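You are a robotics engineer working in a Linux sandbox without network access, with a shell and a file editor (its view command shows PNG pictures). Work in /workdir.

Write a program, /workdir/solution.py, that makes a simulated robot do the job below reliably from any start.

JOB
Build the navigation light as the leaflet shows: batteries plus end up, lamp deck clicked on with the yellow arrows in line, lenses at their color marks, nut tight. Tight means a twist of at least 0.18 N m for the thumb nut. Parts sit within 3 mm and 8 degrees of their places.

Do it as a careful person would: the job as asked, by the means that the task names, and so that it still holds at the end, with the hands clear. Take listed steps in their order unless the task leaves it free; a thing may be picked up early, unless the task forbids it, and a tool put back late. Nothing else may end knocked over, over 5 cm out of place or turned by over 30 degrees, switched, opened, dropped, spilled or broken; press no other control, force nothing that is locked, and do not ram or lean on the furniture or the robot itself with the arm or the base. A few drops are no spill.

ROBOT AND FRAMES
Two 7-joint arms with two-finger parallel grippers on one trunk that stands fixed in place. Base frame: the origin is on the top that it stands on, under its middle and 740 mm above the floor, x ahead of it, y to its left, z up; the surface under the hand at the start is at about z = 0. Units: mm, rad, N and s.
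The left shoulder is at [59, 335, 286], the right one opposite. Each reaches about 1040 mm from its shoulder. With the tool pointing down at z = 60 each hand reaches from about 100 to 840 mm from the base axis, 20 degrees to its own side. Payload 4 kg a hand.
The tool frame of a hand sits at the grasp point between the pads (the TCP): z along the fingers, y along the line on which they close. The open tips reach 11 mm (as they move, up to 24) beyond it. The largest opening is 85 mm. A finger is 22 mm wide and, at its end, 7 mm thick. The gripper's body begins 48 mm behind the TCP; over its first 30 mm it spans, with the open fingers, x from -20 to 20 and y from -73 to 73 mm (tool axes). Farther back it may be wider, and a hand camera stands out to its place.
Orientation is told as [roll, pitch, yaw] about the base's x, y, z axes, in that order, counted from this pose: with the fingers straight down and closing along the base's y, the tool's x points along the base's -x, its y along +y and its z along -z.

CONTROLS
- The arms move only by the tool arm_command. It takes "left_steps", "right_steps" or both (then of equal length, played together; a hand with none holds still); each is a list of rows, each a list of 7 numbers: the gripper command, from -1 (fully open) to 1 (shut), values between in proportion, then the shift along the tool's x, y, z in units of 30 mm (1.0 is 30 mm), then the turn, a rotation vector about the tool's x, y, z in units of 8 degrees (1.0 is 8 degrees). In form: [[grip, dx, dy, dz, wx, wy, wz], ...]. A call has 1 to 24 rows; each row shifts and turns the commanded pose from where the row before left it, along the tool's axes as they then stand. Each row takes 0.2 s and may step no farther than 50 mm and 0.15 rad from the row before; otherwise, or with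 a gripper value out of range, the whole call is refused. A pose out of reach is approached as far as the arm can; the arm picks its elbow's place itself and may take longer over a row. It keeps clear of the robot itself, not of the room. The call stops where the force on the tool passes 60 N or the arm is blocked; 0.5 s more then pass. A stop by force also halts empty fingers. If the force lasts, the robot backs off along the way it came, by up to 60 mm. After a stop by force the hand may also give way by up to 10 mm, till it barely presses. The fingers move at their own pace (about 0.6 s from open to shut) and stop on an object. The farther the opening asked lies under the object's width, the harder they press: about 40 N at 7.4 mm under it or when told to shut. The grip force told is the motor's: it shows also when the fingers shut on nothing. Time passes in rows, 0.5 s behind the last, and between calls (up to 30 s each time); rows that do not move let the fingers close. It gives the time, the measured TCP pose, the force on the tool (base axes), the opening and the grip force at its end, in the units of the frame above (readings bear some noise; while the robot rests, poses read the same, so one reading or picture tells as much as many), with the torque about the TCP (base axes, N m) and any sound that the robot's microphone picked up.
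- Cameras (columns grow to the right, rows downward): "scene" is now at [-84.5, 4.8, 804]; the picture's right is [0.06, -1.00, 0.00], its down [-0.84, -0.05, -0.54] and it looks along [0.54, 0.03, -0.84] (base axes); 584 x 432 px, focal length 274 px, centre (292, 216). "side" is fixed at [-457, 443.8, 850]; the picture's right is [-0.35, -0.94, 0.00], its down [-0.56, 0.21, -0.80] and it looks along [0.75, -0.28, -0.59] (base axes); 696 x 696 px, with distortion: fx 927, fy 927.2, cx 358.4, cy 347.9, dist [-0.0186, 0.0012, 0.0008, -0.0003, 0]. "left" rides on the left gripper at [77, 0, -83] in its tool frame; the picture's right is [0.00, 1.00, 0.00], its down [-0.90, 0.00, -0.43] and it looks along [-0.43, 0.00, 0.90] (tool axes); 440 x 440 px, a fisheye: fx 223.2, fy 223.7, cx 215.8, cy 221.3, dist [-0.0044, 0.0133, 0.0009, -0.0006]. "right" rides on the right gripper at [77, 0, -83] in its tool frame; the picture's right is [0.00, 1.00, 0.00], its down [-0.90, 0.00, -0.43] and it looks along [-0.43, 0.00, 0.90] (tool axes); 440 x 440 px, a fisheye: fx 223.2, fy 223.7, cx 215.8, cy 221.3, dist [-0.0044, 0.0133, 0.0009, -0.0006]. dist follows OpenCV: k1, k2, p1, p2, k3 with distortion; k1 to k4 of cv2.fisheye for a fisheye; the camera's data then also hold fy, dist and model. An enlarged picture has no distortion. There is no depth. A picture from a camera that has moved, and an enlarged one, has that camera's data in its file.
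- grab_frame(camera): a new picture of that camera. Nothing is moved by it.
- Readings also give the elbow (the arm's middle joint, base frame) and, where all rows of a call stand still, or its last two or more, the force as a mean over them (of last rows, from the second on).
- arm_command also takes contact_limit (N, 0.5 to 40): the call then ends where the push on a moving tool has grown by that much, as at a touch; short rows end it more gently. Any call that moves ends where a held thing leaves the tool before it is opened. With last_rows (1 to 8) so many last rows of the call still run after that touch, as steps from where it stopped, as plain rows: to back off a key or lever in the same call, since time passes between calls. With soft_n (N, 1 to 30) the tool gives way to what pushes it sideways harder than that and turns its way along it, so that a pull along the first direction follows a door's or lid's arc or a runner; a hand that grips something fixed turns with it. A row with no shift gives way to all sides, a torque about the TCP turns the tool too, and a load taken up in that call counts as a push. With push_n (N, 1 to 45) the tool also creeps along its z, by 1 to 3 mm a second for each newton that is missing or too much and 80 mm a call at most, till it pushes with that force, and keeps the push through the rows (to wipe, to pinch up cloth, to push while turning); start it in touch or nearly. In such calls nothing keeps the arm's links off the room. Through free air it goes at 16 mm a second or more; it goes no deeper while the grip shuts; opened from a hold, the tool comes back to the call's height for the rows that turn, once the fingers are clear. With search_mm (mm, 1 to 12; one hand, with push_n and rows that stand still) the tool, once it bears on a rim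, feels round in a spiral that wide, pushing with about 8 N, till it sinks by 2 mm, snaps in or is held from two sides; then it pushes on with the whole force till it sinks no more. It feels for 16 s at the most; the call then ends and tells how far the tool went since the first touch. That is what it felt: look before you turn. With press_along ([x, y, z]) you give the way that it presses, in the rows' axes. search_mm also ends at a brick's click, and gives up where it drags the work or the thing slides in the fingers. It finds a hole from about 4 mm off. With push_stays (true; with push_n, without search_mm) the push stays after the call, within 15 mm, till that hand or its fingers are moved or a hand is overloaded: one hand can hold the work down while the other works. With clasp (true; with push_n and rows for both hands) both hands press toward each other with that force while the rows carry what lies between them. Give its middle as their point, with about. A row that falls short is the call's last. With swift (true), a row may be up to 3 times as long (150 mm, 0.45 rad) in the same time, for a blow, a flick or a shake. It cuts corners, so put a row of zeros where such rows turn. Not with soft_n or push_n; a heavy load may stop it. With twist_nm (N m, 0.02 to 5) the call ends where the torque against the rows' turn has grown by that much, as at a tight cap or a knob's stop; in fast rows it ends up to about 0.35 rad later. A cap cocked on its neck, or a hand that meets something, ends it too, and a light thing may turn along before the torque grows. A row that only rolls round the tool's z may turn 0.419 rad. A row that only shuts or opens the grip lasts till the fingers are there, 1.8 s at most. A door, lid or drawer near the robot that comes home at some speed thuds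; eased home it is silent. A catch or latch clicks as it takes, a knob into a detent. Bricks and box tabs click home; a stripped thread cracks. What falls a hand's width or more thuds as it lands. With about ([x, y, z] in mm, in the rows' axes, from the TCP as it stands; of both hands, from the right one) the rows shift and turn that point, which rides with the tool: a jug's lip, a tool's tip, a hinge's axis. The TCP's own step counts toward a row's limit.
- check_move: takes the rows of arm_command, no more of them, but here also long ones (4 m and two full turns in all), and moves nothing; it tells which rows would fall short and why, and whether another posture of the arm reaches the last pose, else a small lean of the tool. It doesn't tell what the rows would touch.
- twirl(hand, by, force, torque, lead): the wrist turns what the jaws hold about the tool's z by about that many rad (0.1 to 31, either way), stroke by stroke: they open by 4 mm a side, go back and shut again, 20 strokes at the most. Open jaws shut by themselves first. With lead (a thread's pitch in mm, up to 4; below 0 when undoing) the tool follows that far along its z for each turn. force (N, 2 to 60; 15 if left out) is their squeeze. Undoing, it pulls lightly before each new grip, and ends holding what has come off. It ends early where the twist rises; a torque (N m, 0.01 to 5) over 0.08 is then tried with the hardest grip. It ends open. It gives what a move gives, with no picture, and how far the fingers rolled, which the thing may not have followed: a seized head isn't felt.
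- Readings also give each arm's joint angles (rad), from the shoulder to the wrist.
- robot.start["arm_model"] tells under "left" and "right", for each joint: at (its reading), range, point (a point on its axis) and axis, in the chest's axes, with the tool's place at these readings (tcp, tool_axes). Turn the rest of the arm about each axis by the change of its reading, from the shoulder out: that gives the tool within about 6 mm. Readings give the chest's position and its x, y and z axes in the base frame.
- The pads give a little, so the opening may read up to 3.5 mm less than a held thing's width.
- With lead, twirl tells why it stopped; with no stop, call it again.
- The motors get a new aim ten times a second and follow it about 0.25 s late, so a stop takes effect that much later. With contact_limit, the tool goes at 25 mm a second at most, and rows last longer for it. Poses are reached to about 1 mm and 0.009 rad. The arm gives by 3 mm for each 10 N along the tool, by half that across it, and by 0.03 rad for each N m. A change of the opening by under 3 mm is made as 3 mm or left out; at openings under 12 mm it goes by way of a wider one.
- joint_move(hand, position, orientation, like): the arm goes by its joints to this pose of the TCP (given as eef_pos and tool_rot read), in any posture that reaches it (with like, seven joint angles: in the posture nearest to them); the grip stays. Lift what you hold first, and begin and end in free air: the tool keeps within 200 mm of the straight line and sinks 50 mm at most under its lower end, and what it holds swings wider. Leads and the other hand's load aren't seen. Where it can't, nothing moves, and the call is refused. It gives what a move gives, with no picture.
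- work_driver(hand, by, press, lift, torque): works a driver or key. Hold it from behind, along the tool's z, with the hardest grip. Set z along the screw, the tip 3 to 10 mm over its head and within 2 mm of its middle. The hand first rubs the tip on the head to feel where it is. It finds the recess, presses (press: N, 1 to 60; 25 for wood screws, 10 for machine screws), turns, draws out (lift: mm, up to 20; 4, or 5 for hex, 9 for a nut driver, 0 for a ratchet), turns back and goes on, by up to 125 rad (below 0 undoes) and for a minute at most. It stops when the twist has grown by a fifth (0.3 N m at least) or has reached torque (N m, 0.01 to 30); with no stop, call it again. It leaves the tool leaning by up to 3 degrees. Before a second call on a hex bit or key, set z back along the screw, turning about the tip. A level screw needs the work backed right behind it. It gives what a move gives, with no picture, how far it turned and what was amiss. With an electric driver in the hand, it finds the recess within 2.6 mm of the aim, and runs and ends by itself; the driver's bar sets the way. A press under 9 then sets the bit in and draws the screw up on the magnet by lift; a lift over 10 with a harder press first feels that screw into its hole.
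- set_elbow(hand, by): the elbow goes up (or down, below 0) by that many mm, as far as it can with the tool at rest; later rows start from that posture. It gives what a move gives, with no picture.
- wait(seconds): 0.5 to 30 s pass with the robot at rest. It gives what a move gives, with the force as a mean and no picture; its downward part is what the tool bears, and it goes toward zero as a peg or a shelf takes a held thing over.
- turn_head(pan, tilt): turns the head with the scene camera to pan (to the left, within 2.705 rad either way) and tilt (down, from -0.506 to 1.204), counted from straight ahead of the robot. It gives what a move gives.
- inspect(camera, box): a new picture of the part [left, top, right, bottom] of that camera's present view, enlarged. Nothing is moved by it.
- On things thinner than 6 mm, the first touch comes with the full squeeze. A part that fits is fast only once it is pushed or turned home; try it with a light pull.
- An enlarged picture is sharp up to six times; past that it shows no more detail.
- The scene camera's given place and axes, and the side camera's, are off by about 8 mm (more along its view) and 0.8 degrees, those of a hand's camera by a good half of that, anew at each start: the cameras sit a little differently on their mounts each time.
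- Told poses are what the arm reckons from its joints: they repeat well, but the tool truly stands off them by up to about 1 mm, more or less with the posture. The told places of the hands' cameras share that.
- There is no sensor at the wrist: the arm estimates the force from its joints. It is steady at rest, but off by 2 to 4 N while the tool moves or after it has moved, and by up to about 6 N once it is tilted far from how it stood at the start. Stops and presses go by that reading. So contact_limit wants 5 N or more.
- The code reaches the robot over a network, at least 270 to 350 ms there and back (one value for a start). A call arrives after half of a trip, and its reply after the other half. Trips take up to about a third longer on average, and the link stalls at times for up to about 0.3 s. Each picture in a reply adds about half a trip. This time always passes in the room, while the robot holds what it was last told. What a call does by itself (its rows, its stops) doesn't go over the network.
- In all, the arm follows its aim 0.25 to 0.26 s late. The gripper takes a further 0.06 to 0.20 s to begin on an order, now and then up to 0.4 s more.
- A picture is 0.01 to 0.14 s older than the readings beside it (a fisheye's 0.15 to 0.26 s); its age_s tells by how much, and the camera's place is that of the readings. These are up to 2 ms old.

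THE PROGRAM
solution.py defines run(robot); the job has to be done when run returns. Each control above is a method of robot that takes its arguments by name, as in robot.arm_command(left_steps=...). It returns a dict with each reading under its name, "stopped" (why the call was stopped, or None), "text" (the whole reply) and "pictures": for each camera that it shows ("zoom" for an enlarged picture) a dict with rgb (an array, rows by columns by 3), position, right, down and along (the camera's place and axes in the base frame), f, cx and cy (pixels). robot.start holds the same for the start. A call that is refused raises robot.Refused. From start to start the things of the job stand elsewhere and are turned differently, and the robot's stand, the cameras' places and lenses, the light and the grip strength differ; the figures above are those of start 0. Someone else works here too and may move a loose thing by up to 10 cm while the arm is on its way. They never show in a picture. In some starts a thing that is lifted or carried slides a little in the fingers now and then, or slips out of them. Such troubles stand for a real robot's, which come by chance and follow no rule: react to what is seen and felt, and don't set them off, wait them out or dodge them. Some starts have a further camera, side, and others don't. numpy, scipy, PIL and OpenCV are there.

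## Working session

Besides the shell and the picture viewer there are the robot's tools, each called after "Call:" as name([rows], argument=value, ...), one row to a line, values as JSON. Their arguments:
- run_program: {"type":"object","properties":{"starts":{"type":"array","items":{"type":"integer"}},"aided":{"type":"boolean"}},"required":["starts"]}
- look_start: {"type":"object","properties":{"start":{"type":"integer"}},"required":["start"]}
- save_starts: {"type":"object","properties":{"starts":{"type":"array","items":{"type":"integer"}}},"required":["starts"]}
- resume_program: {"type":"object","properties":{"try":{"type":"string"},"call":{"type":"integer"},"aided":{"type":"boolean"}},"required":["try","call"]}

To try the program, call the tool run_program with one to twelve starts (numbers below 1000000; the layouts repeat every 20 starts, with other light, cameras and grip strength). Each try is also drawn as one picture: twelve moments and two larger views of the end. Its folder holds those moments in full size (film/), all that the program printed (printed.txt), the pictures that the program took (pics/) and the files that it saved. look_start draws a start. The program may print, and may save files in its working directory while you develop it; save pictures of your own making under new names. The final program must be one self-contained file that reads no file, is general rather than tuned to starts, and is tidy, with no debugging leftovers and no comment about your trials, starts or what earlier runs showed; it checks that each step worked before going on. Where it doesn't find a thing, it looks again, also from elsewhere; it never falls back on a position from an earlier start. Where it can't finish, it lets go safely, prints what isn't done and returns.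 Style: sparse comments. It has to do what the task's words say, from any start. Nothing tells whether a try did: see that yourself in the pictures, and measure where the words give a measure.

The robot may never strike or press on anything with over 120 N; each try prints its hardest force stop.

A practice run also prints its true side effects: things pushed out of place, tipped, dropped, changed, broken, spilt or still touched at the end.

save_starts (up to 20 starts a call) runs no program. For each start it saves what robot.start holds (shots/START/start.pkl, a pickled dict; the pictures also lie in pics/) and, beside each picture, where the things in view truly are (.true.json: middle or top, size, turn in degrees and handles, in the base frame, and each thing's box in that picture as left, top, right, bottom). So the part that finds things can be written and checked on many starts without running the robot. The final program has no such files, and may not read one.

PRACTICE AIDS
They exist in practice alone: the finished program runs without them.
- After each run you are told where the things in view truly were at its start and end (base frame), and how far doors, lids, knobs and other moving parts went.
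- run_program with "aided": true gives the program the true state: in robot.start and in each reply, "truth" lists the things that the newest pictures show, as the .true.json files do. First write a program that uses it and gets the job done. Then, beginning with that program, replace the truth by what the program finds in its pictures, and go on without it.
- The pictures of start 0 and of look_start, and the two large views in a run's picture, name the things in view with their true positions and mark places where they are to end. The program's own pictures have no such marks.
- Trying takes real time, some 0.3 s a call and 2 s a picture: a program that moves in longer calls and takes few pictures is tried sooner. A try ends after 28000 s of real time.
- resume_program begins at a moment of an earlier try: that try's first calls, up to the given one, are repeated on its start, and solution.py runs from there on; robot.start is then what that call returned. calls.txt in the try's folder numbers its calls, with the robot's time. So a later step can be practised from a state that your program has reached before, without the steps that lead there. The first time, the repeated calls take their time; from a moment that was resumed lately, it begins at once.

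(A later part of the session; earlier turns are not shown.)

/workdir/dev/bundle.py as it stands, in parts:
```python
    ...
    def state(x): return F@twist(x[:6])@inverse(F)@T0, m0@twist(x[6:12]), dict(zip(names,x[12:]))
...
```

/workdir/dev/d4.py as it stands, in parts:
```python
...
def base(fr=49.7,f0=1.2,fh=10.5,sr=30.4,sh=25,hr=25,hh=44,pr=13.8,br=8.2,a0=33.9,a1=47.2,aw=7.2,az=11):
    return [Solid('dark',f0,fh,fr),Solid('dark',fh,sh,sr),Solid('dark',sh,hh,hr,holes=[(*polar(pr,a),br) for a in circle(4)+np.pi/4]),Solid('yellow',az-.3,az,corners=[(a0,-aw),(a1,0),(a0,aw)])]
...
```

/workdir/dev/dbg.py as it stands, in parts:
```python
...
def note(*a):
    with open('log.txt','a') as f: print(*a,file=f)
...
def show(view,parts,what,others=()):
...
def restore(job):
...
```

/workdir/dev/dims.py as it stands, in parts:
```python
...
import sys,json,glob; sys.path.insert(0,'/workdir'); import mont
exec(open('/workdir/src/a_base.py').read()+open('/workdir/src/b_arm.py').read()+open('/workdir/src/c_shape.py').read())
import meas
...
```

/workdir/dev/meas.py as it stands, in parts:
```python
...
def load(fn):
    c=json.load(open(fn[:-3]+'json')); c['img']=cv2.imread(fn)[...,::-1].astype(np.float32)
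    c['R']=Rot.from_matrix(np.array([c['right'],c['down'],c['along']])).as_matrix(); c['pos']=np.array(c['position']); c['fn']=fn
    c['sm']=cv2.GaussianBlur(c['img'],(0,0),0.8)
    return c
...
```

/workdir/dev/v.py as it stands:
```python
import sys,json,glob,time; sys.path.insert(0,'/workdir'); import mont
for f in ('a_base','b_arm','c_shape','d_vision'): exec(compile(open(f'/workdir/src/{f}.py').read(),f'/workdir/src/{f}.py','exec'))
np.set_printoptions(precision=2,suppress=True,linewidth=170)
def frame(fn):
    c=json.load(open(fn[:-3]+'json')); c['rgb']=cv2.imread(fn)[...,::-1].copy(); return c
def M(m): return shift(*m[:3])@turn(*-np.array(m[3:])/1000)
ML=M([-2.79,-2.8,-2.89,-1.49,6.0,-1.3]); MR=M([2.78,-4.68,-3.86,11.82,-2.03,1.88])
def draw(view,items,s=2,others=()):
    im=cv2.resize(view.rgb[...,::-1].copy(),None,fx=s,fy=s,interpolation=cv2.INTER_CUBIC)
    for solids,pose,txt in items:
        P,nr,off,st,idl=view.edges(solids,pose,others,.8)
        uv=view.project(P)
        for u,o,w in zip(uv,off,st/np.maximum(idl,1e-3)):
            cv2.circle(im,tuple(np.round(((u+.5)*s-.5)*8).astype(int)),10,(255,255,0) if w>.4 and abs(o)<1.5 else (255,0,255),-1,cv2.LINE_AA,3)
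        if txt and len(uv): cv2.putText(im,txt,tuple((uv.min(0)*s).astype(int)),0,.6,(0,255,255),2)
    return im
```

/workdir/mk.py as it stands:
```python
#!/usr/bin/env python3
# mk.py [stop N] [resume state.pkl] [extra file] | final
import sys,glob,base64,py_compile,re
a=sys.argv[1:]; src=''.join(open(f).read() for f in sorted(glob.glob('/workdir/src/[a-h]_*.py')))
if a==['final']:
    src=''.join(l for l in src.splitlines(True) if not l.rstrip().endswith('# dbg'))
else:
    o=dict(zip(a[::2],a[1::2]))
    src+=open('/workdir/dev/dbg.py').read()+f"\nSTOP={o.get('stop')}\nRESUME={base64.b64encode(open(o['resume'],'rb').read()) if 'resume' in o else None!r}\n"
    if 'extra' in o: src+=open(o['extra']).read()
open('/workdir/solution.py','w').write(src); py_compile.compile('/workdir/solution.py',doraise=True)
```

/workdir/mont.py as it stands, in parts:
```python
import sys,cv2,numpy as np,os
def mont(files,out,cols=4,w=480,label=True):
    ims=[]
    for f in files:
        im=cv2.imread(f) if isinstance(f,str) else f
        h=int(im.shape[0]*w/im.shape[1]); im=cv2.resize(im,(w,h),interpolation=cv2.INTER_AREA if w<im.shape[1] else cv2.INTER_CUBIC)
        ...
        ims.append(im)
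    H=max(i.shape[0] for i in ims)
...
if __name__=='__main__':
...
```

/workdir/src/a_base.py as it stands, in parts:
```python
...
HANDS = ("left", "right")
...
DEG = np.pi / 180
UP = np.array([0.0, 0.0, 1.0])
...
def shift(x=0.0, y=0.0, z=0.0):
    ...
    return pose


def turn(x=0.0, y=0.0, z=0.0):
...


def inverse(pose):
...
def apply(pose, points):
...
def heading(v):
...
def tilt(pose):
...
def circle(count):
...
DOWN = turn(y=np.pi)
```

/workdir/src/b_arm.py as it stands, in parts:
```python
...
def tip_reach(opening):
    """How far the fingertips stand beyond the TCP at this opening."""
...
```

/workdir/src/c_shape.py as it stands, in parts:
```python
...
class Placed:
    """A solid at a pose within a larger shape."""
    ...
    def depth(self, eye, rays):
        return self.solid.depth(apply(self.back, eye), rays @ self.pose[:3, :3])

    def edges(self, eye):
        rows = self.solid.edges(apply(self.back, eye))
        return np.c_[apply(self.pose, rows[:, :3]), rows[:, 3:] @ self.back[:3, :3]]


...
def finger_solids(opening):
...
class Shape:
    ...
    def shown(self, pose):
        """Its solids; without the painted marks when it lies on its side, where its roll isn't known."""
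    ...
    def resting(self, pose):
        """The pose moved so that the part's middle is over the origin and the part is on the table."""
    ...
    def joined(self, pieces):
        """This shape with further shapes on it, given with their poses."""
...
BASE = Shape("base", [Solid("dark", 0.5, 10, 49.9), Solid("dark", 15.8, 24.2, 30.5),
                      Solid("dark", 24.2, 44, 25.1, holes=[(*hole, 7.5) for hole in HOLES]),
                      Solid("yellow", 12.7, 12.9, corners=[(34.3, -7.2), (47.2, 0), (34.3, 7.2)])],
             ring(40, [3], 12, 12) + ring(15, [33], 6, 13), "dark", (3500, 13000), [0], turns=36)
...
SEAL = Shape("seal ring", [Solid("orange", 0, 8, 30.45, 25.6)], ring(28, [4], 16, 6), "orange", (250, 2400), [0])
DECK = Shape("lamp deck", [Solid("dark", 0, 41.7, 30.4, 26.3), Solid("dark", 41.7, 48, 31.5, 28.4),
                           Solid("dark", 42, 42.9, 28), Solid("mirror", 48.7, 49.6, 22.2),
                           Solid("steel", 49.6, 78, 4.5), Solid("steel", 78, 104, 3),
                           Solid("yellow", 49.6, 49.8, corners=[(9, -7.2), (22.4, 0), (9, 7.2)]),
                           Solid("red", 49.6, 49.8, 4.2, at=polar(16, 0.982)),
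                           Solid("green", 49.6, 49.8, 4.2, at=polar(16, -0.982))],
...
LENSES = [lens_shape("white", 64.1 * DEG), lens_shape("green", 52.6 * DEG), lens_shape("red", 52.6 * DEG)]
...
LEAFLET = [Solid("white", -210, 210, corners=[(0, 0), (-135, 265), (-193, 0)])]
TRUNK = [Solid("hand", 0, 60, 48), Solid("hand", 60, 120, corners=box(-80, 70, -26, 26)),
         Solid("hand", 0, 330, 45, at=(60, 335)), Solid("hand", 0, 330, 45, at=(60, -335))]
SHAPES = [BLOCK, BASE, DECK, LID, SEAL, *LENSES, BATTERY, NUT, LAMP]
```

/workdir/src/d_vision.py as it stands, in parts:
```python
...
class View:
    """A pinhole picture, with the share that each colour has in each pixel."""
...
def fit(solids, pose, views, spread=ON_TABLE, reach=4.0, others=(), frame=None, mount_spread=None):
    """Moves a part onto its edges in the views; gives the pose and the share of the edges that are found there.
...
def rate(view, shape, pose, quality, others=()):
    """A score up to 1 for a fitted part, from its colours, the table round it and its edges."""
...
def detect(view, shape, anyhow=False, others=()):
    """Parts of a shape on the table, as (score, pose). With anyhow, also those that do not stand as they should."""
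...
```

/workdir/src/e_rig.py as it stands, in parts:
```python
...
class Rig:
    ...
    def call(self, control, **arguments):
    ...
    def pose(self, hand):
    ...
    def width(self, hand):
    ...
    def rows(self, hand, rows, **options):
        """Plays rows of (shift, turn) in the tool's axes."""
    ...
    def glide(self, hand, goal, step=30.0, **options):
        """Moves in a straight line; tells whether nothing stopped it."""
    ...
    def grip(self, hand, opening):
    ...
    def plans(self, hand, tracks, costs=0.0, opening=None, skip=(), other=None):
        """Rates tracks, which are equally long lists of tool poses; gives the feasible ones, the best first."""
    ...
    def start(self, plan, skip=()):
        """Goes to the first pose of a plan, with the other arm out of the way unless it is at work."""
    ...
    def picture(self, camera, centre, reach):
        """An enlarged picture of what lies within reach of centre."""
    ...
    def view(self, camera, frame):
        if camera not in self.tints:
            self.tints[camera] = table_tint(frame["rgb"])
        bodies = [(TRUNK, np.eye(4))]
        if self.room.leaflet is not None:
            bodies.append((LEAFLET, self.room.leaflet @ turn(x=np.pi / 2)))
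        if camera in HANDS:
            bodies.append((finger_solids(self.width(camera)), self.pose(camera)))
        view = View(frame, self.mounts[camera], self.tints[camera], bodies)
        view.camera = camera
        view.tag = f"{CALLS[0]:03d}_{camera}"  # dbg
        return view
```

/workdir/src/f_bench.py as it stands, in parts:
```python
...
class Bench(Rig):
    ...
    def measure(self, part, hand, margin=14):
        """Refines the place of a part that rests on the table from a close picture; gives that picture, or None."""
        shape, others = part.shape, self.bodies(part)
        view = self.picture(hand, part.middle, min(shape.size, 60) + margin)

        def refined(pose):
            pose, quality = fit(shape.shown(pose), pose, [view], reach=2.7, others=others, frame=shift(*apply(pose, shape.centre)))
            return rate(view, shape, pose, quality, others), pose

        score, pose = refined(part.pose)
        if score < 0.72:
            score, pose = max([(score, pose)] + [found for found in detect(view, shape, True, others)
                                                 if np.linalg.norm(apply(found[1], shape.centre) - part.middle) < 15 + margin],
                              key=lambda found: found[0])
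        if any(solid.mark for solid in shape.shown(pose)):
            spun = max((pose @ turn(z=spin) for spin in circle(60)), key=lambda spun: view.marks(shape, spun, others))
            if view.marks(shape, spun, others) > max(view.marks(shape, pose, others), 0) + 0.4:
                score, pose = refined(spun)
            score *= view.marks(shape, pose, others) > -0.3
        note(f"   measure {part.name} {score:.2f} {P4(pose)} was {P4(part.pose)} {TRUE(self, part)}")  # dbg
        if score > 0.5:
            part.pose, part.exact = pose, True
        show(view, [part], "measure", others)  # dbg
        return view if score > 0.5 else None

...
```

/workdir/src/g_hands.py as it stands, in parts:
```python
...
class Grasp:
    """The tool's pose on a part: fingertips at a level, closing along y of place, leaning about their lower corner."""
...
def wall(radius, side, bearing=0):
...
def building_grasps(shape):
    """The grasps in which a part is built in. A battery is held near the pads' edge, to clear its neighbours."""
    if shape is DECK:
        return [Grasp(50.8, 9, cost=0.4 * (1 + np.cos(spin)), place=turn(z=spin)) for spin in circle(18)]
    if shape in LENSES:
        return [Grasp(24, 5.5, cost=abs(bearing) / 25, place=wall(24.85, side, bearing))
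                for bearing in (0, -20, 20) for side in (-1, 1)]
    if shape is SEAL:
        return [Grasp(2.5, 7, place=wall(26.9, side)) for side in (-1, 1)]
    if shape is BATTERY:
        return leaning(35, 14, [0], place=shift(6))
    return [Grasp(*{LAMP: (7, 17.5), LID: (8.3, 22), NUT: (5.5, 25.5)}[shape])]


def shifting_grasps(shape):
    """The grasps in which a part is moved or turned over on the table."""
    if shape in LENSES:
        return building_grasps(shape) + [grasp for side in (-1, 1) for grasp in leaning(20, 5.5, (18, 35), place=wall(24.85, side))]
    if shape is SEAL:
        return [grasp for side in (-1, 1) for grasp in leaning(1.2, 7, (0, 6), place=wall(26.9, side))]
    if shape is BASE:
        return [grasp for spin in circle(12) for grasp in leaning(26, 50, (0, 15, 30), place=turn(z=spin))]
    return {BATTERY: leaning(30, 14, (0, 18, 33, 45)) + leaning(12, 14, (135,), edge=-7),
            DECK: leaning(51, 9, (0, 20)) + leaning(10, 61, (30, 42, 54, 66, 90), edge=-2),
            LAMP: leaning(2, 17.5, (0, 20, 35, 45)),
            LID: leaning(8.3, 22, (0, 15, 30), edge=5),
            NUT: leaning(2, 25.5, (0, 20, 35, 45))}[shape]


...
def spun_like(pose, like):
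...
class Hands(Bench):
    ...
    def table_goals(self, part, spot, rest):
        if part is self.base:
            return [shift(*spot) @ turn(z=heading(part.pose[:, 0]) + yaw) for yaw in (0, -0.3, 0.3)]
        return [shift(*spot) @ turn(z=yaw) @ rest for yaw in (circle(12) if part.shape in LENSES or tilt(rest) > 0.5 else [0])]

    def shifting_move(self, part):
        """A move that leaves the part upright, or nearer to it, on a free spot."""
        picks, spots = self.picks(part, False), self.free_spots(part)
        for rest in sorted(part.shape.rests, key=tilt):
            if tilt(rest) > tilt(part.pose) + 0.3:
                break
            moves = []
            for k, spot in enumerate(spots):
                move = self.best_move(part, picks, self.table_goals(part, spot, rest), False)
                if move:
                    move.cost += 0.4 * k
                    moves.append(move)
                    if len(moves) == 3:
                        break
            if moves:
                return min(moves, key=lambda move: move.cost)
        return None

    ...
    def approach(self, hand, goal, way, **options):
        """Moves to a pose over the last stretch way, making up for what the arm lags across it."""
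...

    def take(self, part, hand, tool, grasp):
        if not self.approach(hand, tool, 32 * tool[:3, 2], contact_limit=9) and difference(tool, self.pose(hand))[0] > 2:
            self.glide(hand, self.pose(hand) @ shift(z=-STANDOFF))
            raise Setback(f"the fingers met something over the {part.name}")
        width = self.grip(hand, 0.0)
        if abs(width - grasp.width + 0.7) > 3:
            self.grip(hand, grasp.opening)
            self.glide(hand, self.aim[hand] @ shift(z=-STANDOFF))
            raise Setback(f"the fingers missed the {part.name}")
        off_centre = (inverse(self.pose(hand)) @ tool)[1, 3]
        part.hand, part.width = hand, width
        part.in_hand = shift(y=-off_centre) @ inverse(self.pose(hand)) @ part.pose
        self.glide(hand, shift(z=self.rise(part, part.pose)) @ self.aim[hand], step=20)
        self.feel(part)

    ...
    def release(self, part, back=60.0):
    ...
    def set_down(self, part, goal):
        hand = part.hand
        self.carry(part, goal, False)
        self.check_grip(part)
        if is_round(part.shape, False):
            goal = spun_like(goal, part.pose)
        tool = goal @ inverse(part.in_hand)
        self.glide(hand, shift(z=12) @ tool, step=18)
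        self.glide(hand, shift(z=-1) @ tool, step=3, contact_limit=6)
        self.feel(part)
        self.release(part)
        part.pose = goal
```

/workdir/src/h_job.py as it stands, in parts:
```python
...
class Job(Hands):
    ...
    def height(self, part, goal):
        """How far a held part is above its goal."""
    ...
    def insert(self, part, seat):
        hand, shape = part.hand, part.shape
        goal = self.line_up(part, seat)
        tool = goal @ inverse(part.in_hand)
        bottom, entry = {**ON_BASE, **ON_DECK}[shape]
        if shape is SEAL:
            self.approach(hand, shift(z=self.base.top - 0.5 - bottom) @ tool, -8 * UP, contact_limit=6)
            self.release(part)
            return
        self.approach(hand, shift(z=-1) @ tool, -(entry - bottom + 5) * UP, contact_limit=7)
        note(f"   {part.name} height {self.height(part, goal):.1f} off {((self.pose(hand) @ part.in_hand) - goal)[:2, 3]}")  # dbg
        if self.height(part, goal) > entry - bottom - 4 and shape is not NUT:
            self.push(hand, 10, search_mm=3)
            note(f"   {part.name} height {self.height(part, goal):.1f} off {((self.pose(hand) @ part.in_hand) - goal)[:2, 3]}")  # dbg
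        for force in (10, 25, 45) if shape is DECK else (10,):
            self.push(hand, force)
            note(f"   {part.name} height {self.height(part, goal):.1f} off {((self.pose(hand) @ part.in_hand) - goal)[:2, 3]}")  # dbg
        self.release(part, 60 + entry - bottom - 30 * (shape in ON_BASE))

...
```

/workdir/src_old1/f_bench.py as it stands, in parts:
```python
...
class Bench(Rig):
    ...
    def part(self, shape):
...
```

View /workdir/m.png

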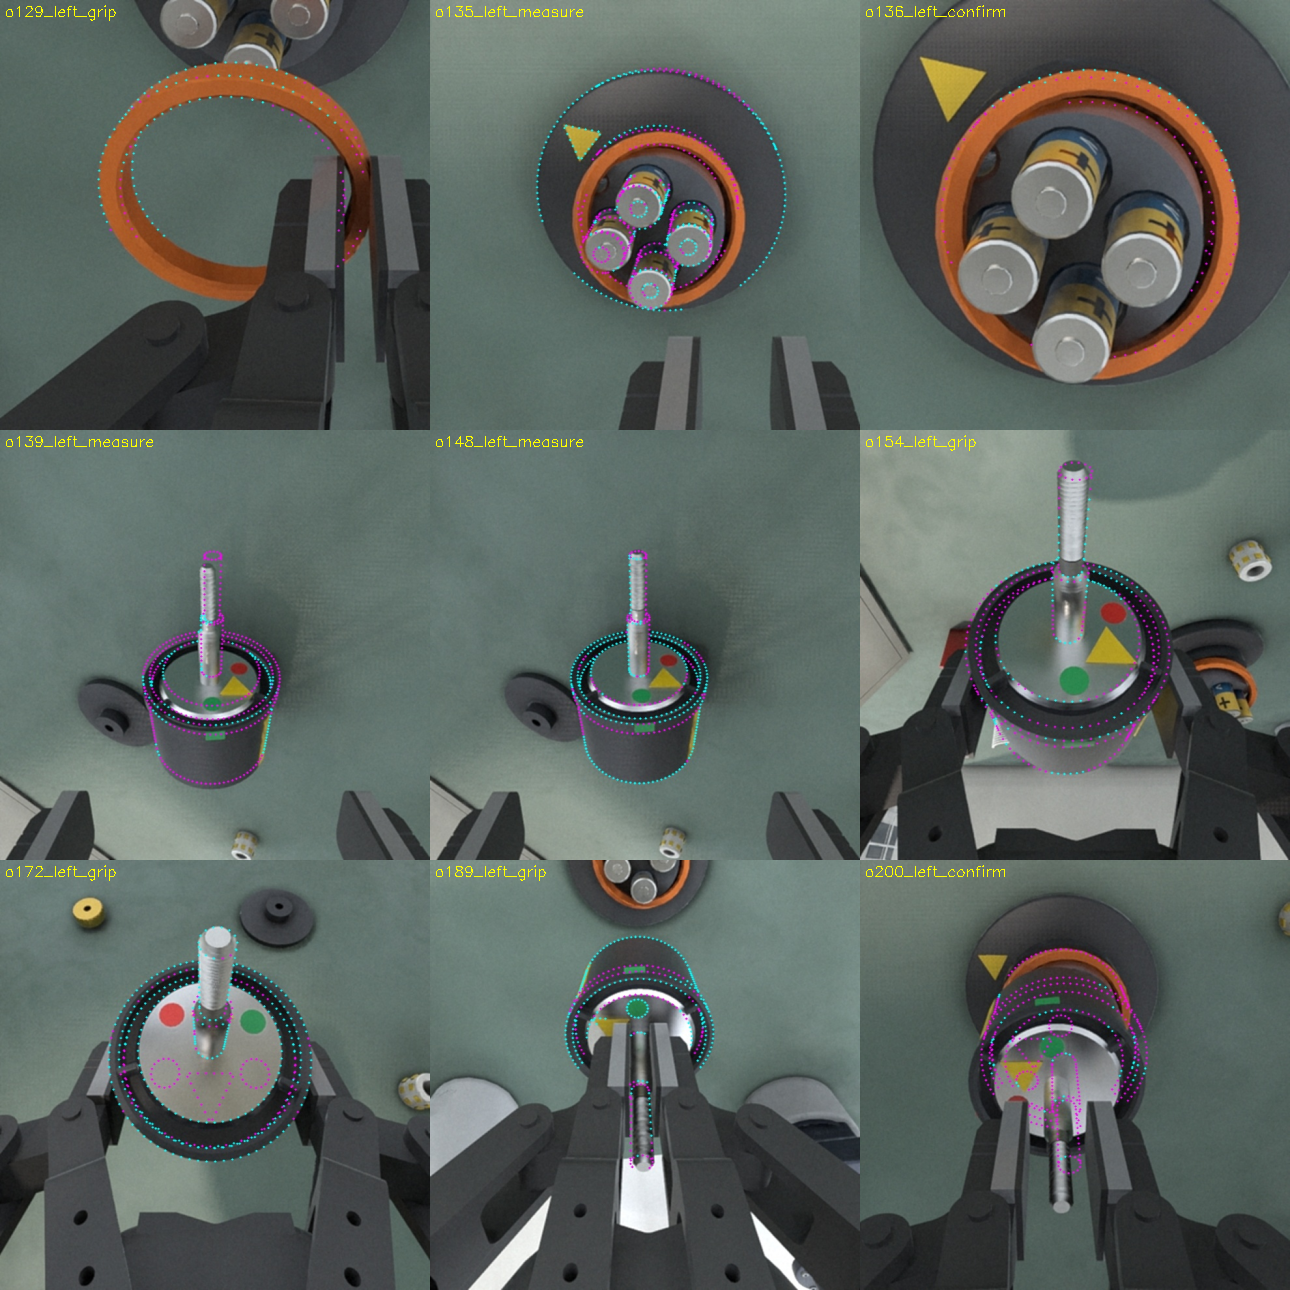

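```bash
cd /workdir; grep -l -i seal dev/x*.py; for f in $(grep -l -i seal dev/x*.py); do echo "--- $f"; cat $f | cut -c1-220; done | head -90; ls runs/00[2-8]_start2/*.txt runs/01[0-4]_start2/*.txt | head -50
```

```text
dev/x9.py
--- dev/x9.py


def run(robot):
    warnings.simplefilter('ignore')
    b=Hands(robot)
    for h in HANDS: b.glide(h,shift(z=430-b.pose(h)[2,3])@b.pose(h),step=45)
    b.survey()
    for h in HANDS: b.calibrate(h)
    base=b.base
    def under(part):
        h=part.hand; o=OTHER[h]; sg=1 if h=='left' else -1
        C=shift(340,0,300)@turn(z=sg*np.pi/2)@turn(y=70*DEG)
        p=b.plans(h,[[C@turn(z=s)@inverse(part.in_hand)] for s in circle(12)]); b.start(p[0]); b.feel(part)
        for l in (50,85):
            tr=[[shift(*part.middle)@turn(z=-sg*(np.pi/2+d))@turn(y=l*DEG)@turn(z=s)@DOWN@shift(-50,0,-70)] for d in(0,-.3,.3) for s in circle(4)]
            p=b.plans(o,tr)
            if p: b.travel(o,p[0].postures[0]); v=b.picture(o,part.middle,part.shape.size+5); show(v,[part],'under')
        b.park(o)
    for sh in (SEAL,):
        part=b.part(sh); home=part.pose
        m=b.pick(part,lambda:b.best_move(part,building_grasps(sh),[home],False))
        b.check_grip(part,b.picture(m.hand,part.middle,sh.size+14))
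        if sh is SEAL:
            for w in (55,50,58): b.grip(m.hand,w); b.picture(m.hand,part.middle,45)
        else: under(part)
        b.set_down(part,m.goal)
    deck=b.part(DECK)
    m=b.pick(deck,lambda:b.shifting_move(deck)); b.set_down(deck,m.goal)
    m=b.pick(base,lambda:b.best_move(base,building_grasps(BASE),[shift(*b.free_spots(base)[1])@BASE.rests[0]],False)); b.set_down(base,m.goal)
runs/002_start2/calls.txt
runs/002_start2/printed.txt
runs/003_start2/calls.txt
runs/003_start2/printed.txt
runs/004_start2/calls.txt
runs/004_start2/printed.txt
runs/005_start2/calls.txt
runs/005_start2/log.txt
runs/005_start2/printed.txt
runs/006_start2/calls.txt
runs/006_start2/log.txt
runs/006_start2/printed.txt
runs/007_start2/calls.txt
runs/007_start2/log.txt
runs/007_start2/printed.txt
runs/008_start2/calls.txt
runs/008_start2/log.txt
runs/008_start2/printed.txt
runs/010_start2/calls.txt
runs/010_start2/log.txt
runs/010_start2/printed.txt
runs/011_start2/calls.txt
runs/011_start2/log.txt
runs/011_start2/printed.txt
runs/012_start2/calls.txt
runs/012_start2/log.txt
runs/012_start2/printed.txt
runs/013_start2/calls.txt
runs/013_start2/log.txt
runs/013_start2/printed.txt
runs/014_start2/calls.txt
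runs/014_start2/log.txt
runs/014_start2/printed.txt
```

```bash
cd /workdir; grep -l -i seal runs/01[0-4]*/log.txt; for r in 012 013 014; do echo == $r; grep -A14 'pick seal' runs/${r}_start2/log.txt | cut -c1-150 | head -24; done
```

```text
runs/011_start2/log.txt
runs/012_start2/log.txt
runs/013_start2/log.txt
== 012
== 013
pick seal ring right cost 0.14 tool (451.1 -15.9 20.1|y-100.0 t0.0) goal (451.1 -15.9 0.0|y0.0 t0.0)
  #37 [79.3] joint r  p[451.3, -16.2, 104.8] r[-0.005, 0.0, -1.749] F[0.2, 0.1, 0.5] Tz0.08 w85.3/0.1  
  #38 [80.5] arm_c r  p[451.2, -16.2, 104.9] r[-0.003, 0.0, -1.749] F[0.2, 0.0, 0.2] Tz0.08 w79.2/0.1  
   seen seal ring 0.82 (444.1 -13.5 0.0|y0.0 t0.0) was (451.1 -15.9 0.0|y0.0 t0.0)
   seen battery 0.76 (360.1 -2.4 -0.0|y-0.0 t0.0) was None
   seen lamp ring 0.63 (296.4 -11.5 0.0|y0.0 t0.0) was (299.8 -20.0 0.0|y0.0 t0.0)
pick seal ring right cost 0.07 tool (444.1 -13.5 20.1|y-80.0 t0.0) goal (451.1 -15.9 0.0|y0.0 t0.0)
  #40 [83.6] arm_c r  p[444.1, -13.0, 105.4] r[0.003, 0.0, -1.393] F[2.1, -0.8, 0.5] Tz-0.03 w79.2/0.0  
   measure seal ring 0.92 q0.93 (444.1 -13.1 0.0|y0.0 t0.0) was (444.1 -13.5 0.0|y0.0 t0.0) TRUE d[ 0.1 -0.5  0. ] y73.0 t0
  #42 [85.5] arm_c r  p[443.9, -13.0, 51.9] r[0.004, 0.0, -1.396] F[1.1, 0.4, -0.1] Tz0.36 w79.2/0.1  
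  #43 [87.7] arm_c r {'contact_limit': 9} p[444.4, -13.0, 19.3] r[0.004, 0.0, -1.396] F[0.5, -0.7, 1.3] Tz0.16 w79.2/0.0  
  #44 [88.9] arm_c r  p[444.5, -12.9, 19.8] r[0.004, 0.0, -1.396] F[-0.1, -0.1, 1.1] Tz0.14 w58.8/0.8  
  #45 [90.8] arm_c r  p[443.7, -13.4, 105.4] r[0.004, 0.0, -1.396] F[0.3, -1.3, -0.4] Tz0.27 w58.1/0.0  
   grip seal ring q0.04 [-0.1 -0.0 -0.0|0.0 0.1 0.0] loose q0.06 [-1.7 -0.0 -2.0|-0.0 -4.0 0.0] TRUE d[ 1.7 -0.5 85.6] y73.0 t0
  #47 [92.8] arm_c r  p[443.7, -13.2, 104.9] r[0.004, 0.0, -1.396] F[0.2, -1.7, -0.6] Tz0.22 w55.1/0.0  
  #49 [94.4] arm_c r  p[443.7, -13.2, 104.9] r[0.004, 0.0, -1.396] F[0.3, -1.6, -0.5] Tz0.23 w50.0/0.0  
  #51 [96.1] arm_c r  p[443.6, -13.4, 104.8] r[0.004, 0.0, -1.396] F[0.3, -1.6, -0.6] Tz0.22 w58.1/0.0  
  #53 [97.8] joint r  p[451.0, -15.5, 105.1] r[0.004, 0.0, -1.395] F[-0.2, 0.7, 0.0] Tz0.08 w58.1/0.0  
   grip seal ring q0.07 [-0.1 -0.0 -0.0|-0.0 0.0 0.0] loose q0.06 [-1.3 -0.0 -2.4|-0.0 -8.8 -0.0] TRUE d[ 9.  -2.7 85.3] y73.0 t0
  #55 [100.2] arm_c r  p[451.6, -15.6, 29.0] r[0.004, 0.0, -1.396] F[0.5, -1.2, 0.5] Tz0.15 w58.1/0.0  
  #56 [101.8] arm_c r {'contact_limit': 6} p[451.9, -15.6, 27.6] r[0.002, 0.0, -1.396] F[0.3, 0.1, 0.6] Tz0.38 w58.5/0.0 STOP:stopped in row 4 (right 
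== 014
```

```bash
cd /workdir; cat > dev/y1.py <<'E'

def tr(job,name):
    t=[t for t in job.state.get('truth') or [] if name in t['name']]
    return [(t['centre'],t['tilt'],t['size']) for t in t]
def run(robot):
    warnings.simplefilter('ignore')
    job=Job(robot); restore(job)
    seal=next(p for p in job.parts if p.shape is SEAL); h='left'
    plan=job.plans(h,[[seal.pose@turn(z=s)@DOWN@shift(z=-105)] for s in circle(12)],opening=80)[0]
    job.start(plan); job.grip(h,75)
    for w in (57,54,51):
        job.measure(seal,h,20)
        seal.pose=spun_like(seal.pose,job.pose(h)@inverse(DOWN))
        tool=seal.pose@DOWN@shift(z=-tip_reach(w)-1.0)
        job.approach(h,tool,-20*UP,contact_limit=9)
        job.grip(h,w); job.glide(h,shift(z=30)@tool,step=10)
        job.rows(h,[[8,0,0,0,0,0],[-8,0,0,0,0,0]]*2); job.call('wait',seconds=3)
        v=job.picture(h,apply(job.pose(h),[0,0,16]),45); note(w,tr(job,'seal')); show(v,[],'oval')
        job.glide(h,tool,step=10); job.grip(h,75); job.glide(h,shift(z=85)@tool)
E
./mk.py resume runs/016_start2/state_119.pkl extra dev/y1.py
```

```text
(no output)
```

Call:
resume_program(try="016_start2", call=119, aided=true)

```text
start 2: the program ran to its end; ended at 247 s after 35 calls; force stops 0; side effects: none; picture: runs/017_start2/film.png
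truly, at the start (base frame, mm): light base middle [284.0, 115.0, 22.0], turned -40.0 degrees; battery middle [271.0, 216.0, 25.0], turned -79.0 degrees; battery middle [543.0, 392.0, 25.0], turned -130.0 degrees; battery middle [360.0, -2.0, 25.0], turned -171.0 degrees; battery middle [255.0, -87.0, 25.0], turned 13.0 degrees; seal ring middle [444.0, -13.0, 4.0], turned 73.0 degrees; lamp ring middle [296.0, -11.0, 10.0], turned -86.0 degrees; lens segment middle [496.0, 74.0, 18.0], turned 127.0 degrees; lens segment middle [530.0, 224.0, 18.0], turned 38.0 degrees; lens segment middle [490.0, 291.0, 18.0], turned -69.0 degrees; lid middle [285.0, -175.0, 8.0], turned 19.0 degrees; lamp deck middle [167.0, -182.0, 32.0], turned -36.0 degrees; thumb nut middle [426.0, -258.0, 8.0], turned -48.0 degrees; cell block middle [420.0, 168.0, 9.0], turned -90.0 degrees; navigation light leaflet middle [651.0, -92.0, 133.0], turned -92.0 degrees
truly, at the end (base frame, mm): light base middle [284.0, 115.0, 22.0], turned -40.0 degrees; battery middle [285.0, 101.0, 43.0], turned -44.0 degrees; battery middle [270.0, 114.0, 43.0], turned 138.0 degrees; battery middle [282.0, 129.0, 43.0], turned -156.0 degrees; battery middle [298.0, 117.0, 43.0], turned -42.0 degrees; seal ring middle [444.0, -17.0, 4.0], turned 75.0 degrees; lamp ring middle [296.0, -11.0, 10.0], turned -86.0 degrees; lens segment middle [496.0, 74.0, 18.0], turned 127.0 degrees; lens segment middle [530.0, 224.0, 18.0], turned 38.0 degrees; lens segment middle [490.0, 291.0, 18.0], turned -69.0 degrees; lid middle [285.0, -175.0, 8.0], turned 19.0 degrees; lamp deck middle [167.0, -182.0, 32.0], turned -36.0 degrees; thumb nut middle [426.0, -258.0, 8.0], turned -48.0 degrees; cell block middle [420.0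, 168.0, 9.0], turned -90.0 degrees; navigation light leaflet middle [651.0, -92.0, 133.0], turned -92.0 degrees
```

```bash
cd /workdir; cut -c1-140 runs/017_start2/log.txt | grep -v '^  #.*w7[45]' ; python mont.py 3 400 runs/017_start2/o*oval.jpg
```

```text
  #120 [191.4] joint l  p[444.5, -15.9, 104.6] r[-0.002, 0.002, -3.138] F[-2.2, 1.0, -0.4] Tz0.02 w22.4/0.1  
   measure seal ring 0.89 (442.5 -13.3 0.0|y-0.0 t0.0) was (444.6 -15.7 0.0|y0.0 t0.0) TRUE d[ 0.6 -2.7  0. ] y73.0 t0
  #125 [198.0] arm_c l  p[442.5, -13.2, 20.9] r[0.005, 0.0, -3.138] F[-1.9, 0.2, 0.9] Tz0.03 w57.1/1.2  
  #126 [199.6] arm_c l  p[442.4, -12.7, 51.1] r[0.005, 0.0, -3.138] F[-2.8, -0.4, -1.8] Tz-0.12 w56.8/0.1  
  #127 [201.2] arm_c l  p[442.9, -13.0, 50.8] r[0.005, 0.0, -3.138] F[0.4, -2.2, -0.4] Tz-0.14 w56.8/0.0  
  #128 [205.0] wait l {'seconds': 3} p[442.7, -13.2, 50.7] r[0.005, 0.0, -3.138] F[0.4, -2.0, -0.4] Tz-0.15 w56.8/0.0  
57 [([444.0, -14.0, 4.0], 0, [61.0, 61.0, 8.0])]
  #130 [207.1] arm_c l  p[442.5, -14.1, 26.8] r[-0.002, 0.0, -3.136] F[-4.3, 2.3, 14.1] Tz0.19 w57.5/3.2  
   measure seal ring 0.90 (442.7 -14.2 0.0|y-179.8 t0.0) was (442.5 -13.3 0.0|y-179.8 t0.0) TRUE d[-1.5  0.7  0. ] y73.0 t0
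  #136 [216.1] arm_c l  p[442.5, -14.4, 21.7] r[0.0, 0.0, 3.138] F[-1.7, 1.4, 0.1] Tz-0.15 w54.7/1.0  
  #137 [217.7] arm_c l  p[443.3, -14.5, 52.1] r[0.0, 0.0, 3.138] F[-1.8, 1.1, 0.8] Tz-0.23 w54.1/0.1  
  #138 [219.3] arm_c l  p[442.9, -15.0, 51.7] r[0.0, 0.0, 3.138] F[-1.2, 0.1, 2.3] Tz-0.01 w54.1/0.1  
  #139 [223.1] wait l {'seconds': 3} p[443.1, -15.0, 51.2] r[0.0, 0.0, 3.138] F[-1.0, 0.0, 2.3] Tz-0.01 w54.1/0.0  
54 [([444.0, -15.0, 4.0], 0, [61.0, 61.0, 8.0])]
  #141 [224.9] arm_c l  p[442.3, -14.7, 27.8] r[-0.003, 0.0, 3.14] F[-4.0, 3.7, 11.0] Tz0.05 w54.7/4.5  
   measure seal ring 0.91 (442.9 -15.6 0.0|y179.8 t0.0) was (442.7 -14.2 0.0|y179.8 t0.0) TRUE d[-1.3  0.8  0. ] y74.0 t0
  #147 [234.1] arm_c l  p[443.0, -16.3, 22.8] r[0.0, 0.0, 3.138] F[-0.9, 0.0, 2.7] Tz0.11 w51.3/1.4  
  #148 [235.7] arm_c l  p[443.1, -17.0, 52.5] r[0.0, 0.0, 3.138] F[-1.7, -0.7, -1.4] Tz-0.13 w50.7/0.0  
  #149 [237.3] arm_c l  p[443.2, -17.4, 52.3] r[0.0, 0.0, 3.138] F[-2.6, -0.4, 0.1] Tz-0.08 w50.7/0.0  
  #150 [241.1] wait l {'seconds': 3} p[442.8, -17.1, 52.3] r[0.0, 0.0, 3.138] F[-2.2, 0.2, 0.6] Tz-0.06 w50.7/0.2  
51 [([444.0, -17.0, 4.0], 0, [61.0, 61.0, 8.0])]
  #152 [243.0] arm_c l  p[442.1, -16.5, 28.2] r[-0.003, 0.0, 3.138] F[-5.2, 2.6, 12.2] Tz0.1 w52.0/3.6  
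```

View /workdir/m.png

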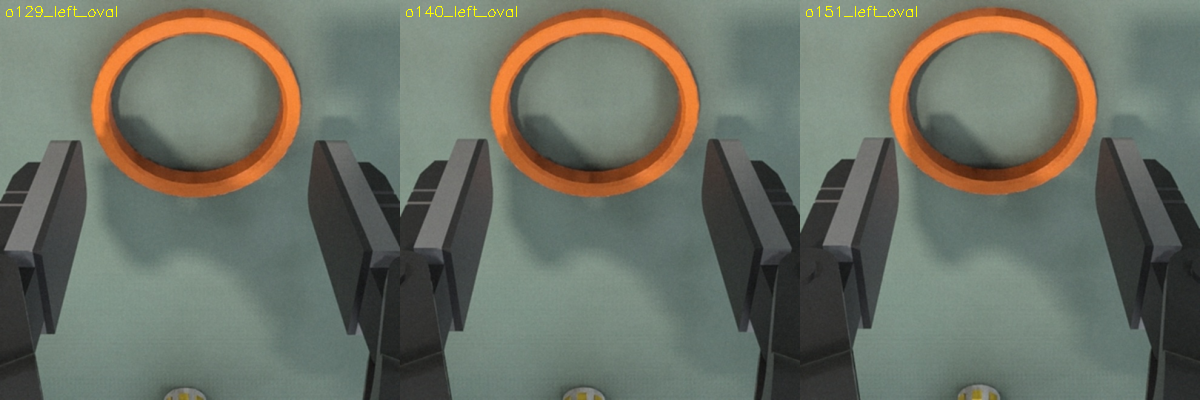

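```bash
cd /workdir; python - <<'E'
s=open('src/c_shape.py').read()
s=s.replace("apply(self.back, eye), rays @ self.pose[:3, :3])","apply(self.back, eye), rays @ self.back[:3, :3].T)").replace("rows[:, 3:] @ self.back[:3, :3]]","rows[:, 3:] @ self.pose[:3, :3].T]")
open('src/c_shape.py','w').write(s)
E
cd dev; cat > t6.py <<'E'
from v import *
import pickle
st=pickle.load(open('/workdir/runs/016_start2/state_119.pkl','rb'))
fr=frame('/workdir/runs/016_start2/pics/129_zoom.png')
tool=shift(251.3,88.2,117.2); tool[:3,:3]=Rotation.from_euler('xyz',[.002,.002,-3.134]).as_matrix(); tool=tool@DOWN
v=View(fr,st['mounts']['left'],st['tints']['left'],[(finger_solids(6.8),tool)])
res=[]
for sx in np.arange(.98,1.05,.01):
  for sy in np.arange(.96,1.03,.01):
    P=tool@shift(0,-26.9,26.6)@inverse(DOWN)
    sol=[Placed(SEAL.solids[0],np.diag([sx,sy,1,1]))]
    p,q=fit(sol,P,[v],np.array([3,3,.3,.02,.002,.001]),4,frame=tool@shift(z=20))
    res.append((q,sx,sy,(inverse(tool)@p)[:3,3],Rotation.from_matrix((inverse(tool)@p@DOWN)[:3,:3]).as_rotvec()/DEG))
for r in sorted(res,key=lambda r:-r[0])[:8]: print(*[np.round(x,2) for x in r])
E
python t6.py
```

```text
Traceback (most recent call last):
  File "/workdir/dev/t6.py", line 4, in <module>
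    fr=frame('/workdir/runs/016_start2/pics/129_zoom.png')
  File "/workdir/dev/v.py", line 5, in frame
    c=json.load(open(fn[:-3]+'json')); c['rgb']=cv2.imread(fn)[...,::-1].copy(); return c
                ~~~~^^^^^^^^^^^^^^^^
FileNotFoundError: [Errno 2] No such file or directory: '/workdir/runs/016_start2/pics/129_zoom.json'
```

```bash
cd /workdir; ls runs/016_start2/pics | grep zoom.png | tr '\n' ' '; ls runs/016_start2/pics | wc -l; du -sh runs; df -h . | tail -1
```

```text
008_zoom.png 009_zoom.png 010_zoom.png 011_zoom.png 012_zoom.png 013_zoom.png 014_zoom.png 015_zoom.png 016_zoom.png 017_zoom.png 019_zoom.png 020_zoom.png 021_zoom.png 022_zoom.png 023_zoom.png 024_zoom.png 025_zoom.png 028_zoom.png 029_zoom.png 031_zoom.png 034_zoom.png 036_zoom.png 039_zoom.png 043_zoom.png 044_zoom.png 046_zoom.png 050_zoom.png 052_zoom.png 055_zoom.png 059_zoom.png 066_zoom.png 068_zoom.png 076_zoom.png 077_zoom.png 081_zoom.png 088_zoom.png 090_zoom.png 098_zoom.png 099_zoom.png 103_zoom.png 110_zoom.png 111_zoom.png 119_zoom.png 120_zoom.png 126_zoom.png 133_zoom.png 134_zoom.png 142_zoom.png 143_zoom.png 146_zoom.png 153_zoom.png 154_zoom.png 161_zoom.png 162_zoom.png 166_zoom.png 170_zoom.png 176_zoom.png 183_zoom.png 189_zoom.png 192_zoom.png 195_zoom.png 203_zoom.png 212_zoom.png 214_zoom.png 221_zoom.png 222_zoom.png 233_zoom.png 234_zoom.png 146
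215M	runs
/dev/vda        252G  1.8G   80G   3% /
```

```bash
cd /workdir; cat >> dev/dbg.py <<'E'
def keep(rig,view,frame):
    c=view.camera
    _pickle.dump(dict(frame={**frame,'rgb':cv2.imencode('.png',frame['rgb'])[1]},mount=view.mount,tint=rig.tints[c],tool=rig.pose(c) if c in HANDS else None,width=rig.width(c) if c in HANDS else None,
        parts=[(p.name,p.pose,p.exact,p.hand) for p in rig.parts],built=[(s.name,x) for s,x in getattr(rig,'built',[])],leaflet=rig.room.leaflet),open(f'v{view.tag}.pkl','wb'))
E
python - <<'E'
s=open('src/e_rig.py').read()
s=s.replace('''  # dbg
        return view
''','''  # dbg
        keep(self, view, frame)  # dbg
        return view
''')
open('src/e_rig.py','w').write(s)
E
cat >> dev/v.py <<'E'
import pickle
BY={s.name:s for s in SHAPES}
def load(fn):
    d=pickle.load(open(glob.glob('/workdir/runs/'+fn)[0],'rb')); fr=d['frame']; fr['rgb']=cv2.imdecode(fr['rgb'],1)
    bodies=[(TRUNK,np.eye(4))]+([(LEAFLET,d['leaflet']@turn(x=np.pi/2))] if d['leaflet'] is not None else [])+([(finger_solids(d['width']),d['tool'])] if d['tool'] is not None else [])
    v=View(fr,d['mount'],d['tint'],bodies); v.d=d; v.poses={n:p for n,p,_,_ in d['parts']}; v.built=[(BY[n],x) for n,x in d['built']]; v.light=BASE.joined(v.built) if v.built else BASE
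    return v
E
cd dev; sed -i 's/129_zoom/143_zoom/' t6.py; python t6.py
```

```text
0.09 0.98 1.03 [  1.82 -27.75  26.64] [-0.06 -0.    0.  ]
0.09 0.98 0.96 [  1.68 -30.18  26.66] [-0.1 -0.   0. ]
0.09 0.98 0.97 [  1.65 -30.4   26.67] [-0.11 -0.    0.  ]
0.08 1.0 0.97 [  1.09 -29.92  26.65] [-0.09 -0.    0.  ]
0.08 1.04 0.96 [  0.3  -28.78  26.62] [-0.04 -0.    0.  ]
0.08 1.03 1.02 [  0.62 -27.19  26.62] [-0.03 -0.    0.  ]
0.08 1.01 0.96 [  1.   -29.68  26.65] [-0.08 -0.    0.  ]
0.08 1.05 0.98 [  0.81 -26.47  26.6 ] [-0.  0.  0.]
```

```bash
cd /workdir; for n in 133 134 142 143 146 153 154; do python -c "
import json;c=json.load(open('runs/016_start2/pics/${n}_zoom.json'));print($n,c['position'],c['f'])"; done; cd dev; sed -i 's/143_zoom/154_zoom/' t6.py; python t6.py
```

```text
133 [313.2, 117.0, 232.9] 520.6
134 [313.2, 117.0, 232.8] 736.7
142 [335.6, 119.8, 215.5] 522.1
143 [335.7, 119.8, 215.4] 1019.0
146 [496.7, -78.3, 194.1] 774.8
153 [327.2, 87.6, 200.7] 456.5
154 [327.3, 87.5, 200.7] 588.0
0.82 1.0 0.99 [ -0.02 -25.57  26.38] [ 0.41 -0.   -0.  ]
0.79 0.99 0.99 [  0.15 -25.58  26.4 ] [ 0.38 -0.    0.  ]
0.79 0.98 0.99 [  0.34 -25.57  26.37] [ 0.45 -0.    0.  ]
0.78 0.98 0.98 [  0.59 -25.69  26.29] [ 0.62 -0.    0.  ]
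0.78 1.02 1.0 [ -0.73 -25.56  26.67] [-0.1 -0.  -0. ]
0.78 1.03 1.01 [ -1.31 -25.58  26.58] [ 0.03 -0.   -0.  ]
0.77 0.98 1.0 [  0.09 -25.48  26.54] [ 0.1 -0.   0. ]
0.76 0.98 1.01 [ -0.07 -25.39  26.73] [-0.25 -0.    0.  ]
```

```bash
cd /workdir; cat > dev/ed.py <<'E'
def sub(f,a,b):
    f='/workdir/src/'+f; s=open(f).read(); assert s.count(a)==1,(f,a,s.count(a)); open(f,'w').write(s.replace(a,b))
def between(f,a,b,new):
    f='/workdir/src/'+f; s=open(f).read(); assert s.count(a)==1,(f,a,s.count(a)); i=s.index(a); j=s.index(b,i) if b else len(s); open(f,'w').write(s[:i]+new+s[j:])
A,B,C,D,E,F,G,H='a_base.py b_arm.py c_shape.py d_vision.py e_rig.py f_bench.py g_hands.py h_job.py'.split()
E
cd dev; python - <<'X'
from ed import *
sub(C,"apply(self.back, eye), rays @ self.back[:3, :3].T)","apply(self.back, eye), rays @ self.pose[:3, :3])")
sub(G,"Grasp(2.5, 7, place=wall(26.9, side))","Grasp(2.5, 7, place=wall(25.6, side))")
sub(G,"place=wall(26.9, side))]","place=wall(25.6, side))]")
sub(G,"(30, 42, 54, 66, 90), edge=-2)","(30, 42, 54, 66, 78, 90), edge=-2)")
between(F,"        def refined(pose):","        if any(solid.mark",'''        def refined(pose, reach=2.7):
            pose, quality = fit(shape.shown(pose), pose, [view], reach=reach, others=others, frame=shift(*apply(pose, shape.centre)))
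            return rate(view, shape, pose, quality, others), pose

        guesses = [refined(part.pose)] + [refined(part.pose, 8)] * (not part.exact)
        if max(score for score, _ in guesses) < 0.72:
            guesses += [refined(part.pose, 12)] + [found for found in detect(view, shape, True, others)
                                                   if np.linalg.norm(apply(found[1], shape.centre) - part.middle) < 15 + margin]
        score, pose = max(guesses, key=lambda guess: guess[0])
''')
sub(G,'''    def take(self, part''','''    def hover(self, hand, goal, tolerance):
        """Comes down to a pose in free air, again if need be, till what the arm lags is made up for."""
        aim = goal
        for _ in range(5):
            self.glide(hand, shift(z=6) @ aim, step=18)
            self.glide(hand, aim, step=4)
            miss = (goal - self.pose(hand))[:3, 3]
            if np.linalg.norm(miss[:2]) < tolerance:
                break
            aim = shift(*0.8 * np.clip(miss, -1.5, 1.5)) @ aim

    def take(self, part''')
sub(G,'''        for rest in sorted(part.shape.rests, key=tilt):''','''        tipped = [DECK.resting(turn(y=20 * DEG))] * (part.shape is DECK)
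        for rest in sorted(part.shape.rests + tipped, key=tilt):''')
sub(G,"if part.shape in LENSES or tilt(rest) > 0.5 else","if part.shape in LENSES or 0.1 < tilt(rest) < 3 else")
sub(G,'''        self.release(part)
        part.pose = goal
''','''        self.release(part)
        part.pose, part.exact = goal if tilt(goal) > 0.5 else shift(*goal[:2, 3]) @ turn(z=heading(goal[:2, 0])), False
''')
sub(H,'''            self.approach(hand, shift(z=self.base.top - 0.5 - bottom) @ tool, -8 * UP, contact_limit=6)
''','''            self.hover(hand, shift(z=self.base.top - 1 - bottom) @ tool, 0.3)
            note(f"   {part.name} height {self.height(part, goal):.1f} off {((self.pose(hand) @ part.in_hand) - goal)[:2, 3]}")  # dbg
''')
X
cd ..; ./mk.py resume runs/016_start2/state_119.pkl stop 6
```

```text
(no output)
```

Call:
resume_program(try="016_start2", call=119, aided=true)

```text
start 2: the program crashed; ended at 203 s after 8 calls; force stops 0; side effects: none; picture: runs/018_start2/film.png
truly, at the start (base frame, mm): light base middle [284.0, 115.0, 22.0], turned -40.0 degrees; battery middle [271.0, 216.0, 25.0], turned -79.0 degrees; battery middle [543.0, 392.0, 25.0], turned -130.0 degrees; battery middle [360.0, -2.0, 25.0], turned -171.0 degrees; battery middle [255.0, -87.0, 25.0], turned 13.0 degrees; seal ring middle [444.0, -13.0, 4.0], turned 73.0 degrees; lamp ring middle [296.0, -11.0, 10.0], turned -86.0 degrees; lens segment middle [496.0, 74.0, 18.0], turned 127.0 degrees; lens segment middle [530.0, 224.0, 18.0], turned 38.0 degrees; lens segment middle [490.0, 291.0, 18.0], turned -69.0 degrees; lid middle [285.0, -175.0, 8.0], turned 19.0 degrees; lamp deck middle [167.0, -182.0, 32.0], turned -36.0 degrees; thumb nut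 middle [426.0, -258.0, 8.0], turned -48.0 degrees; cell block middle [420.0, 168.0, 9.0], turned -90.0 degrees; navigation light leaflet middle [651.0, -92.0, 133.0], turned -92.0 degrees
truly, at the end (base frame, mm): light base middle [284.0, 115.0, 22.0], turned -40.0 degrees; battery middle [285.0, 101.0, 43.0], turned -44.0 degrees; battery middle [270.0, 115.0, 43.0], turned 138.0 degrees; battery middle [282.0, 129.0, 43.0], turned -156.0 degrees; battery middle [298.0, 117.0, 43.0], turned -42.0 degrees; seal ring middle [272.0, 99.0, 50.0], turned 114.0 degrees; lamp ring middle [296.0, -11.0, 10.0], turned -86.0 degrees; lens segment middle [496.0, 74.0, 18.0], turned 127.0 degrees; lens segment middle [530.0, 224.0, 18.0], turned 38.0 degrees; lens segment middle [490.0, 291.0, 18.0], turned -69.0 degrees; lid middle [285.0, -175.0, 8.0], turned 19.0 degrees; lamp deck middle [167.0, -182.0, 32.0], turned -36.0 degrees; thumb nut middle [426.0, -258.0, 8.0], turned -48.0 degrees; cell block middle [420.0, 168.0, 9.0], turned -90.0 degrees; navigation light leaflet middle [651.0, -92.0, 133.0], turned -92.0 degrees
Traceback (most recent call last):
  File "solution.py", line 1548, in run
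    job.build_in(shape)
    ~~~~~~~~~~~~^^^^^^^
  File "solution.py", line 1534, in build_in
    self.insert(part, seat)
    ~~~~~~~~~~~^^^^^^^^^^^^
  File "solution.py", line 1498, in insert
    goal = self.line_up(part, seat)
  File "solution.py", line 1483, in line_up
    self.carry(part, self.base.pose @ seat, True)
    ~~~~~~~~~~^^^^^^^^^^^^^^^^^^^^^^^^^^^^^^^^^^^
  File "solution.py", line 1391, in carry
    self.start(plans[0])
    ~~~~~~~~~~^^^^^^^^^^
  File "solution.py", line 899, in start
    self.travel(plan.hand, plan.postures[0], skip)
    ~~~~~~~~~~~^^^^^^^^^^^^^^^^^^^^^^^^^^^^^^^^^^^
  File "solution.py", line 888, in travel
    raise Setback(f"the {hand} arm was stopped on its way")
<run_path>.Setback: the left arm was stopped on its way
```

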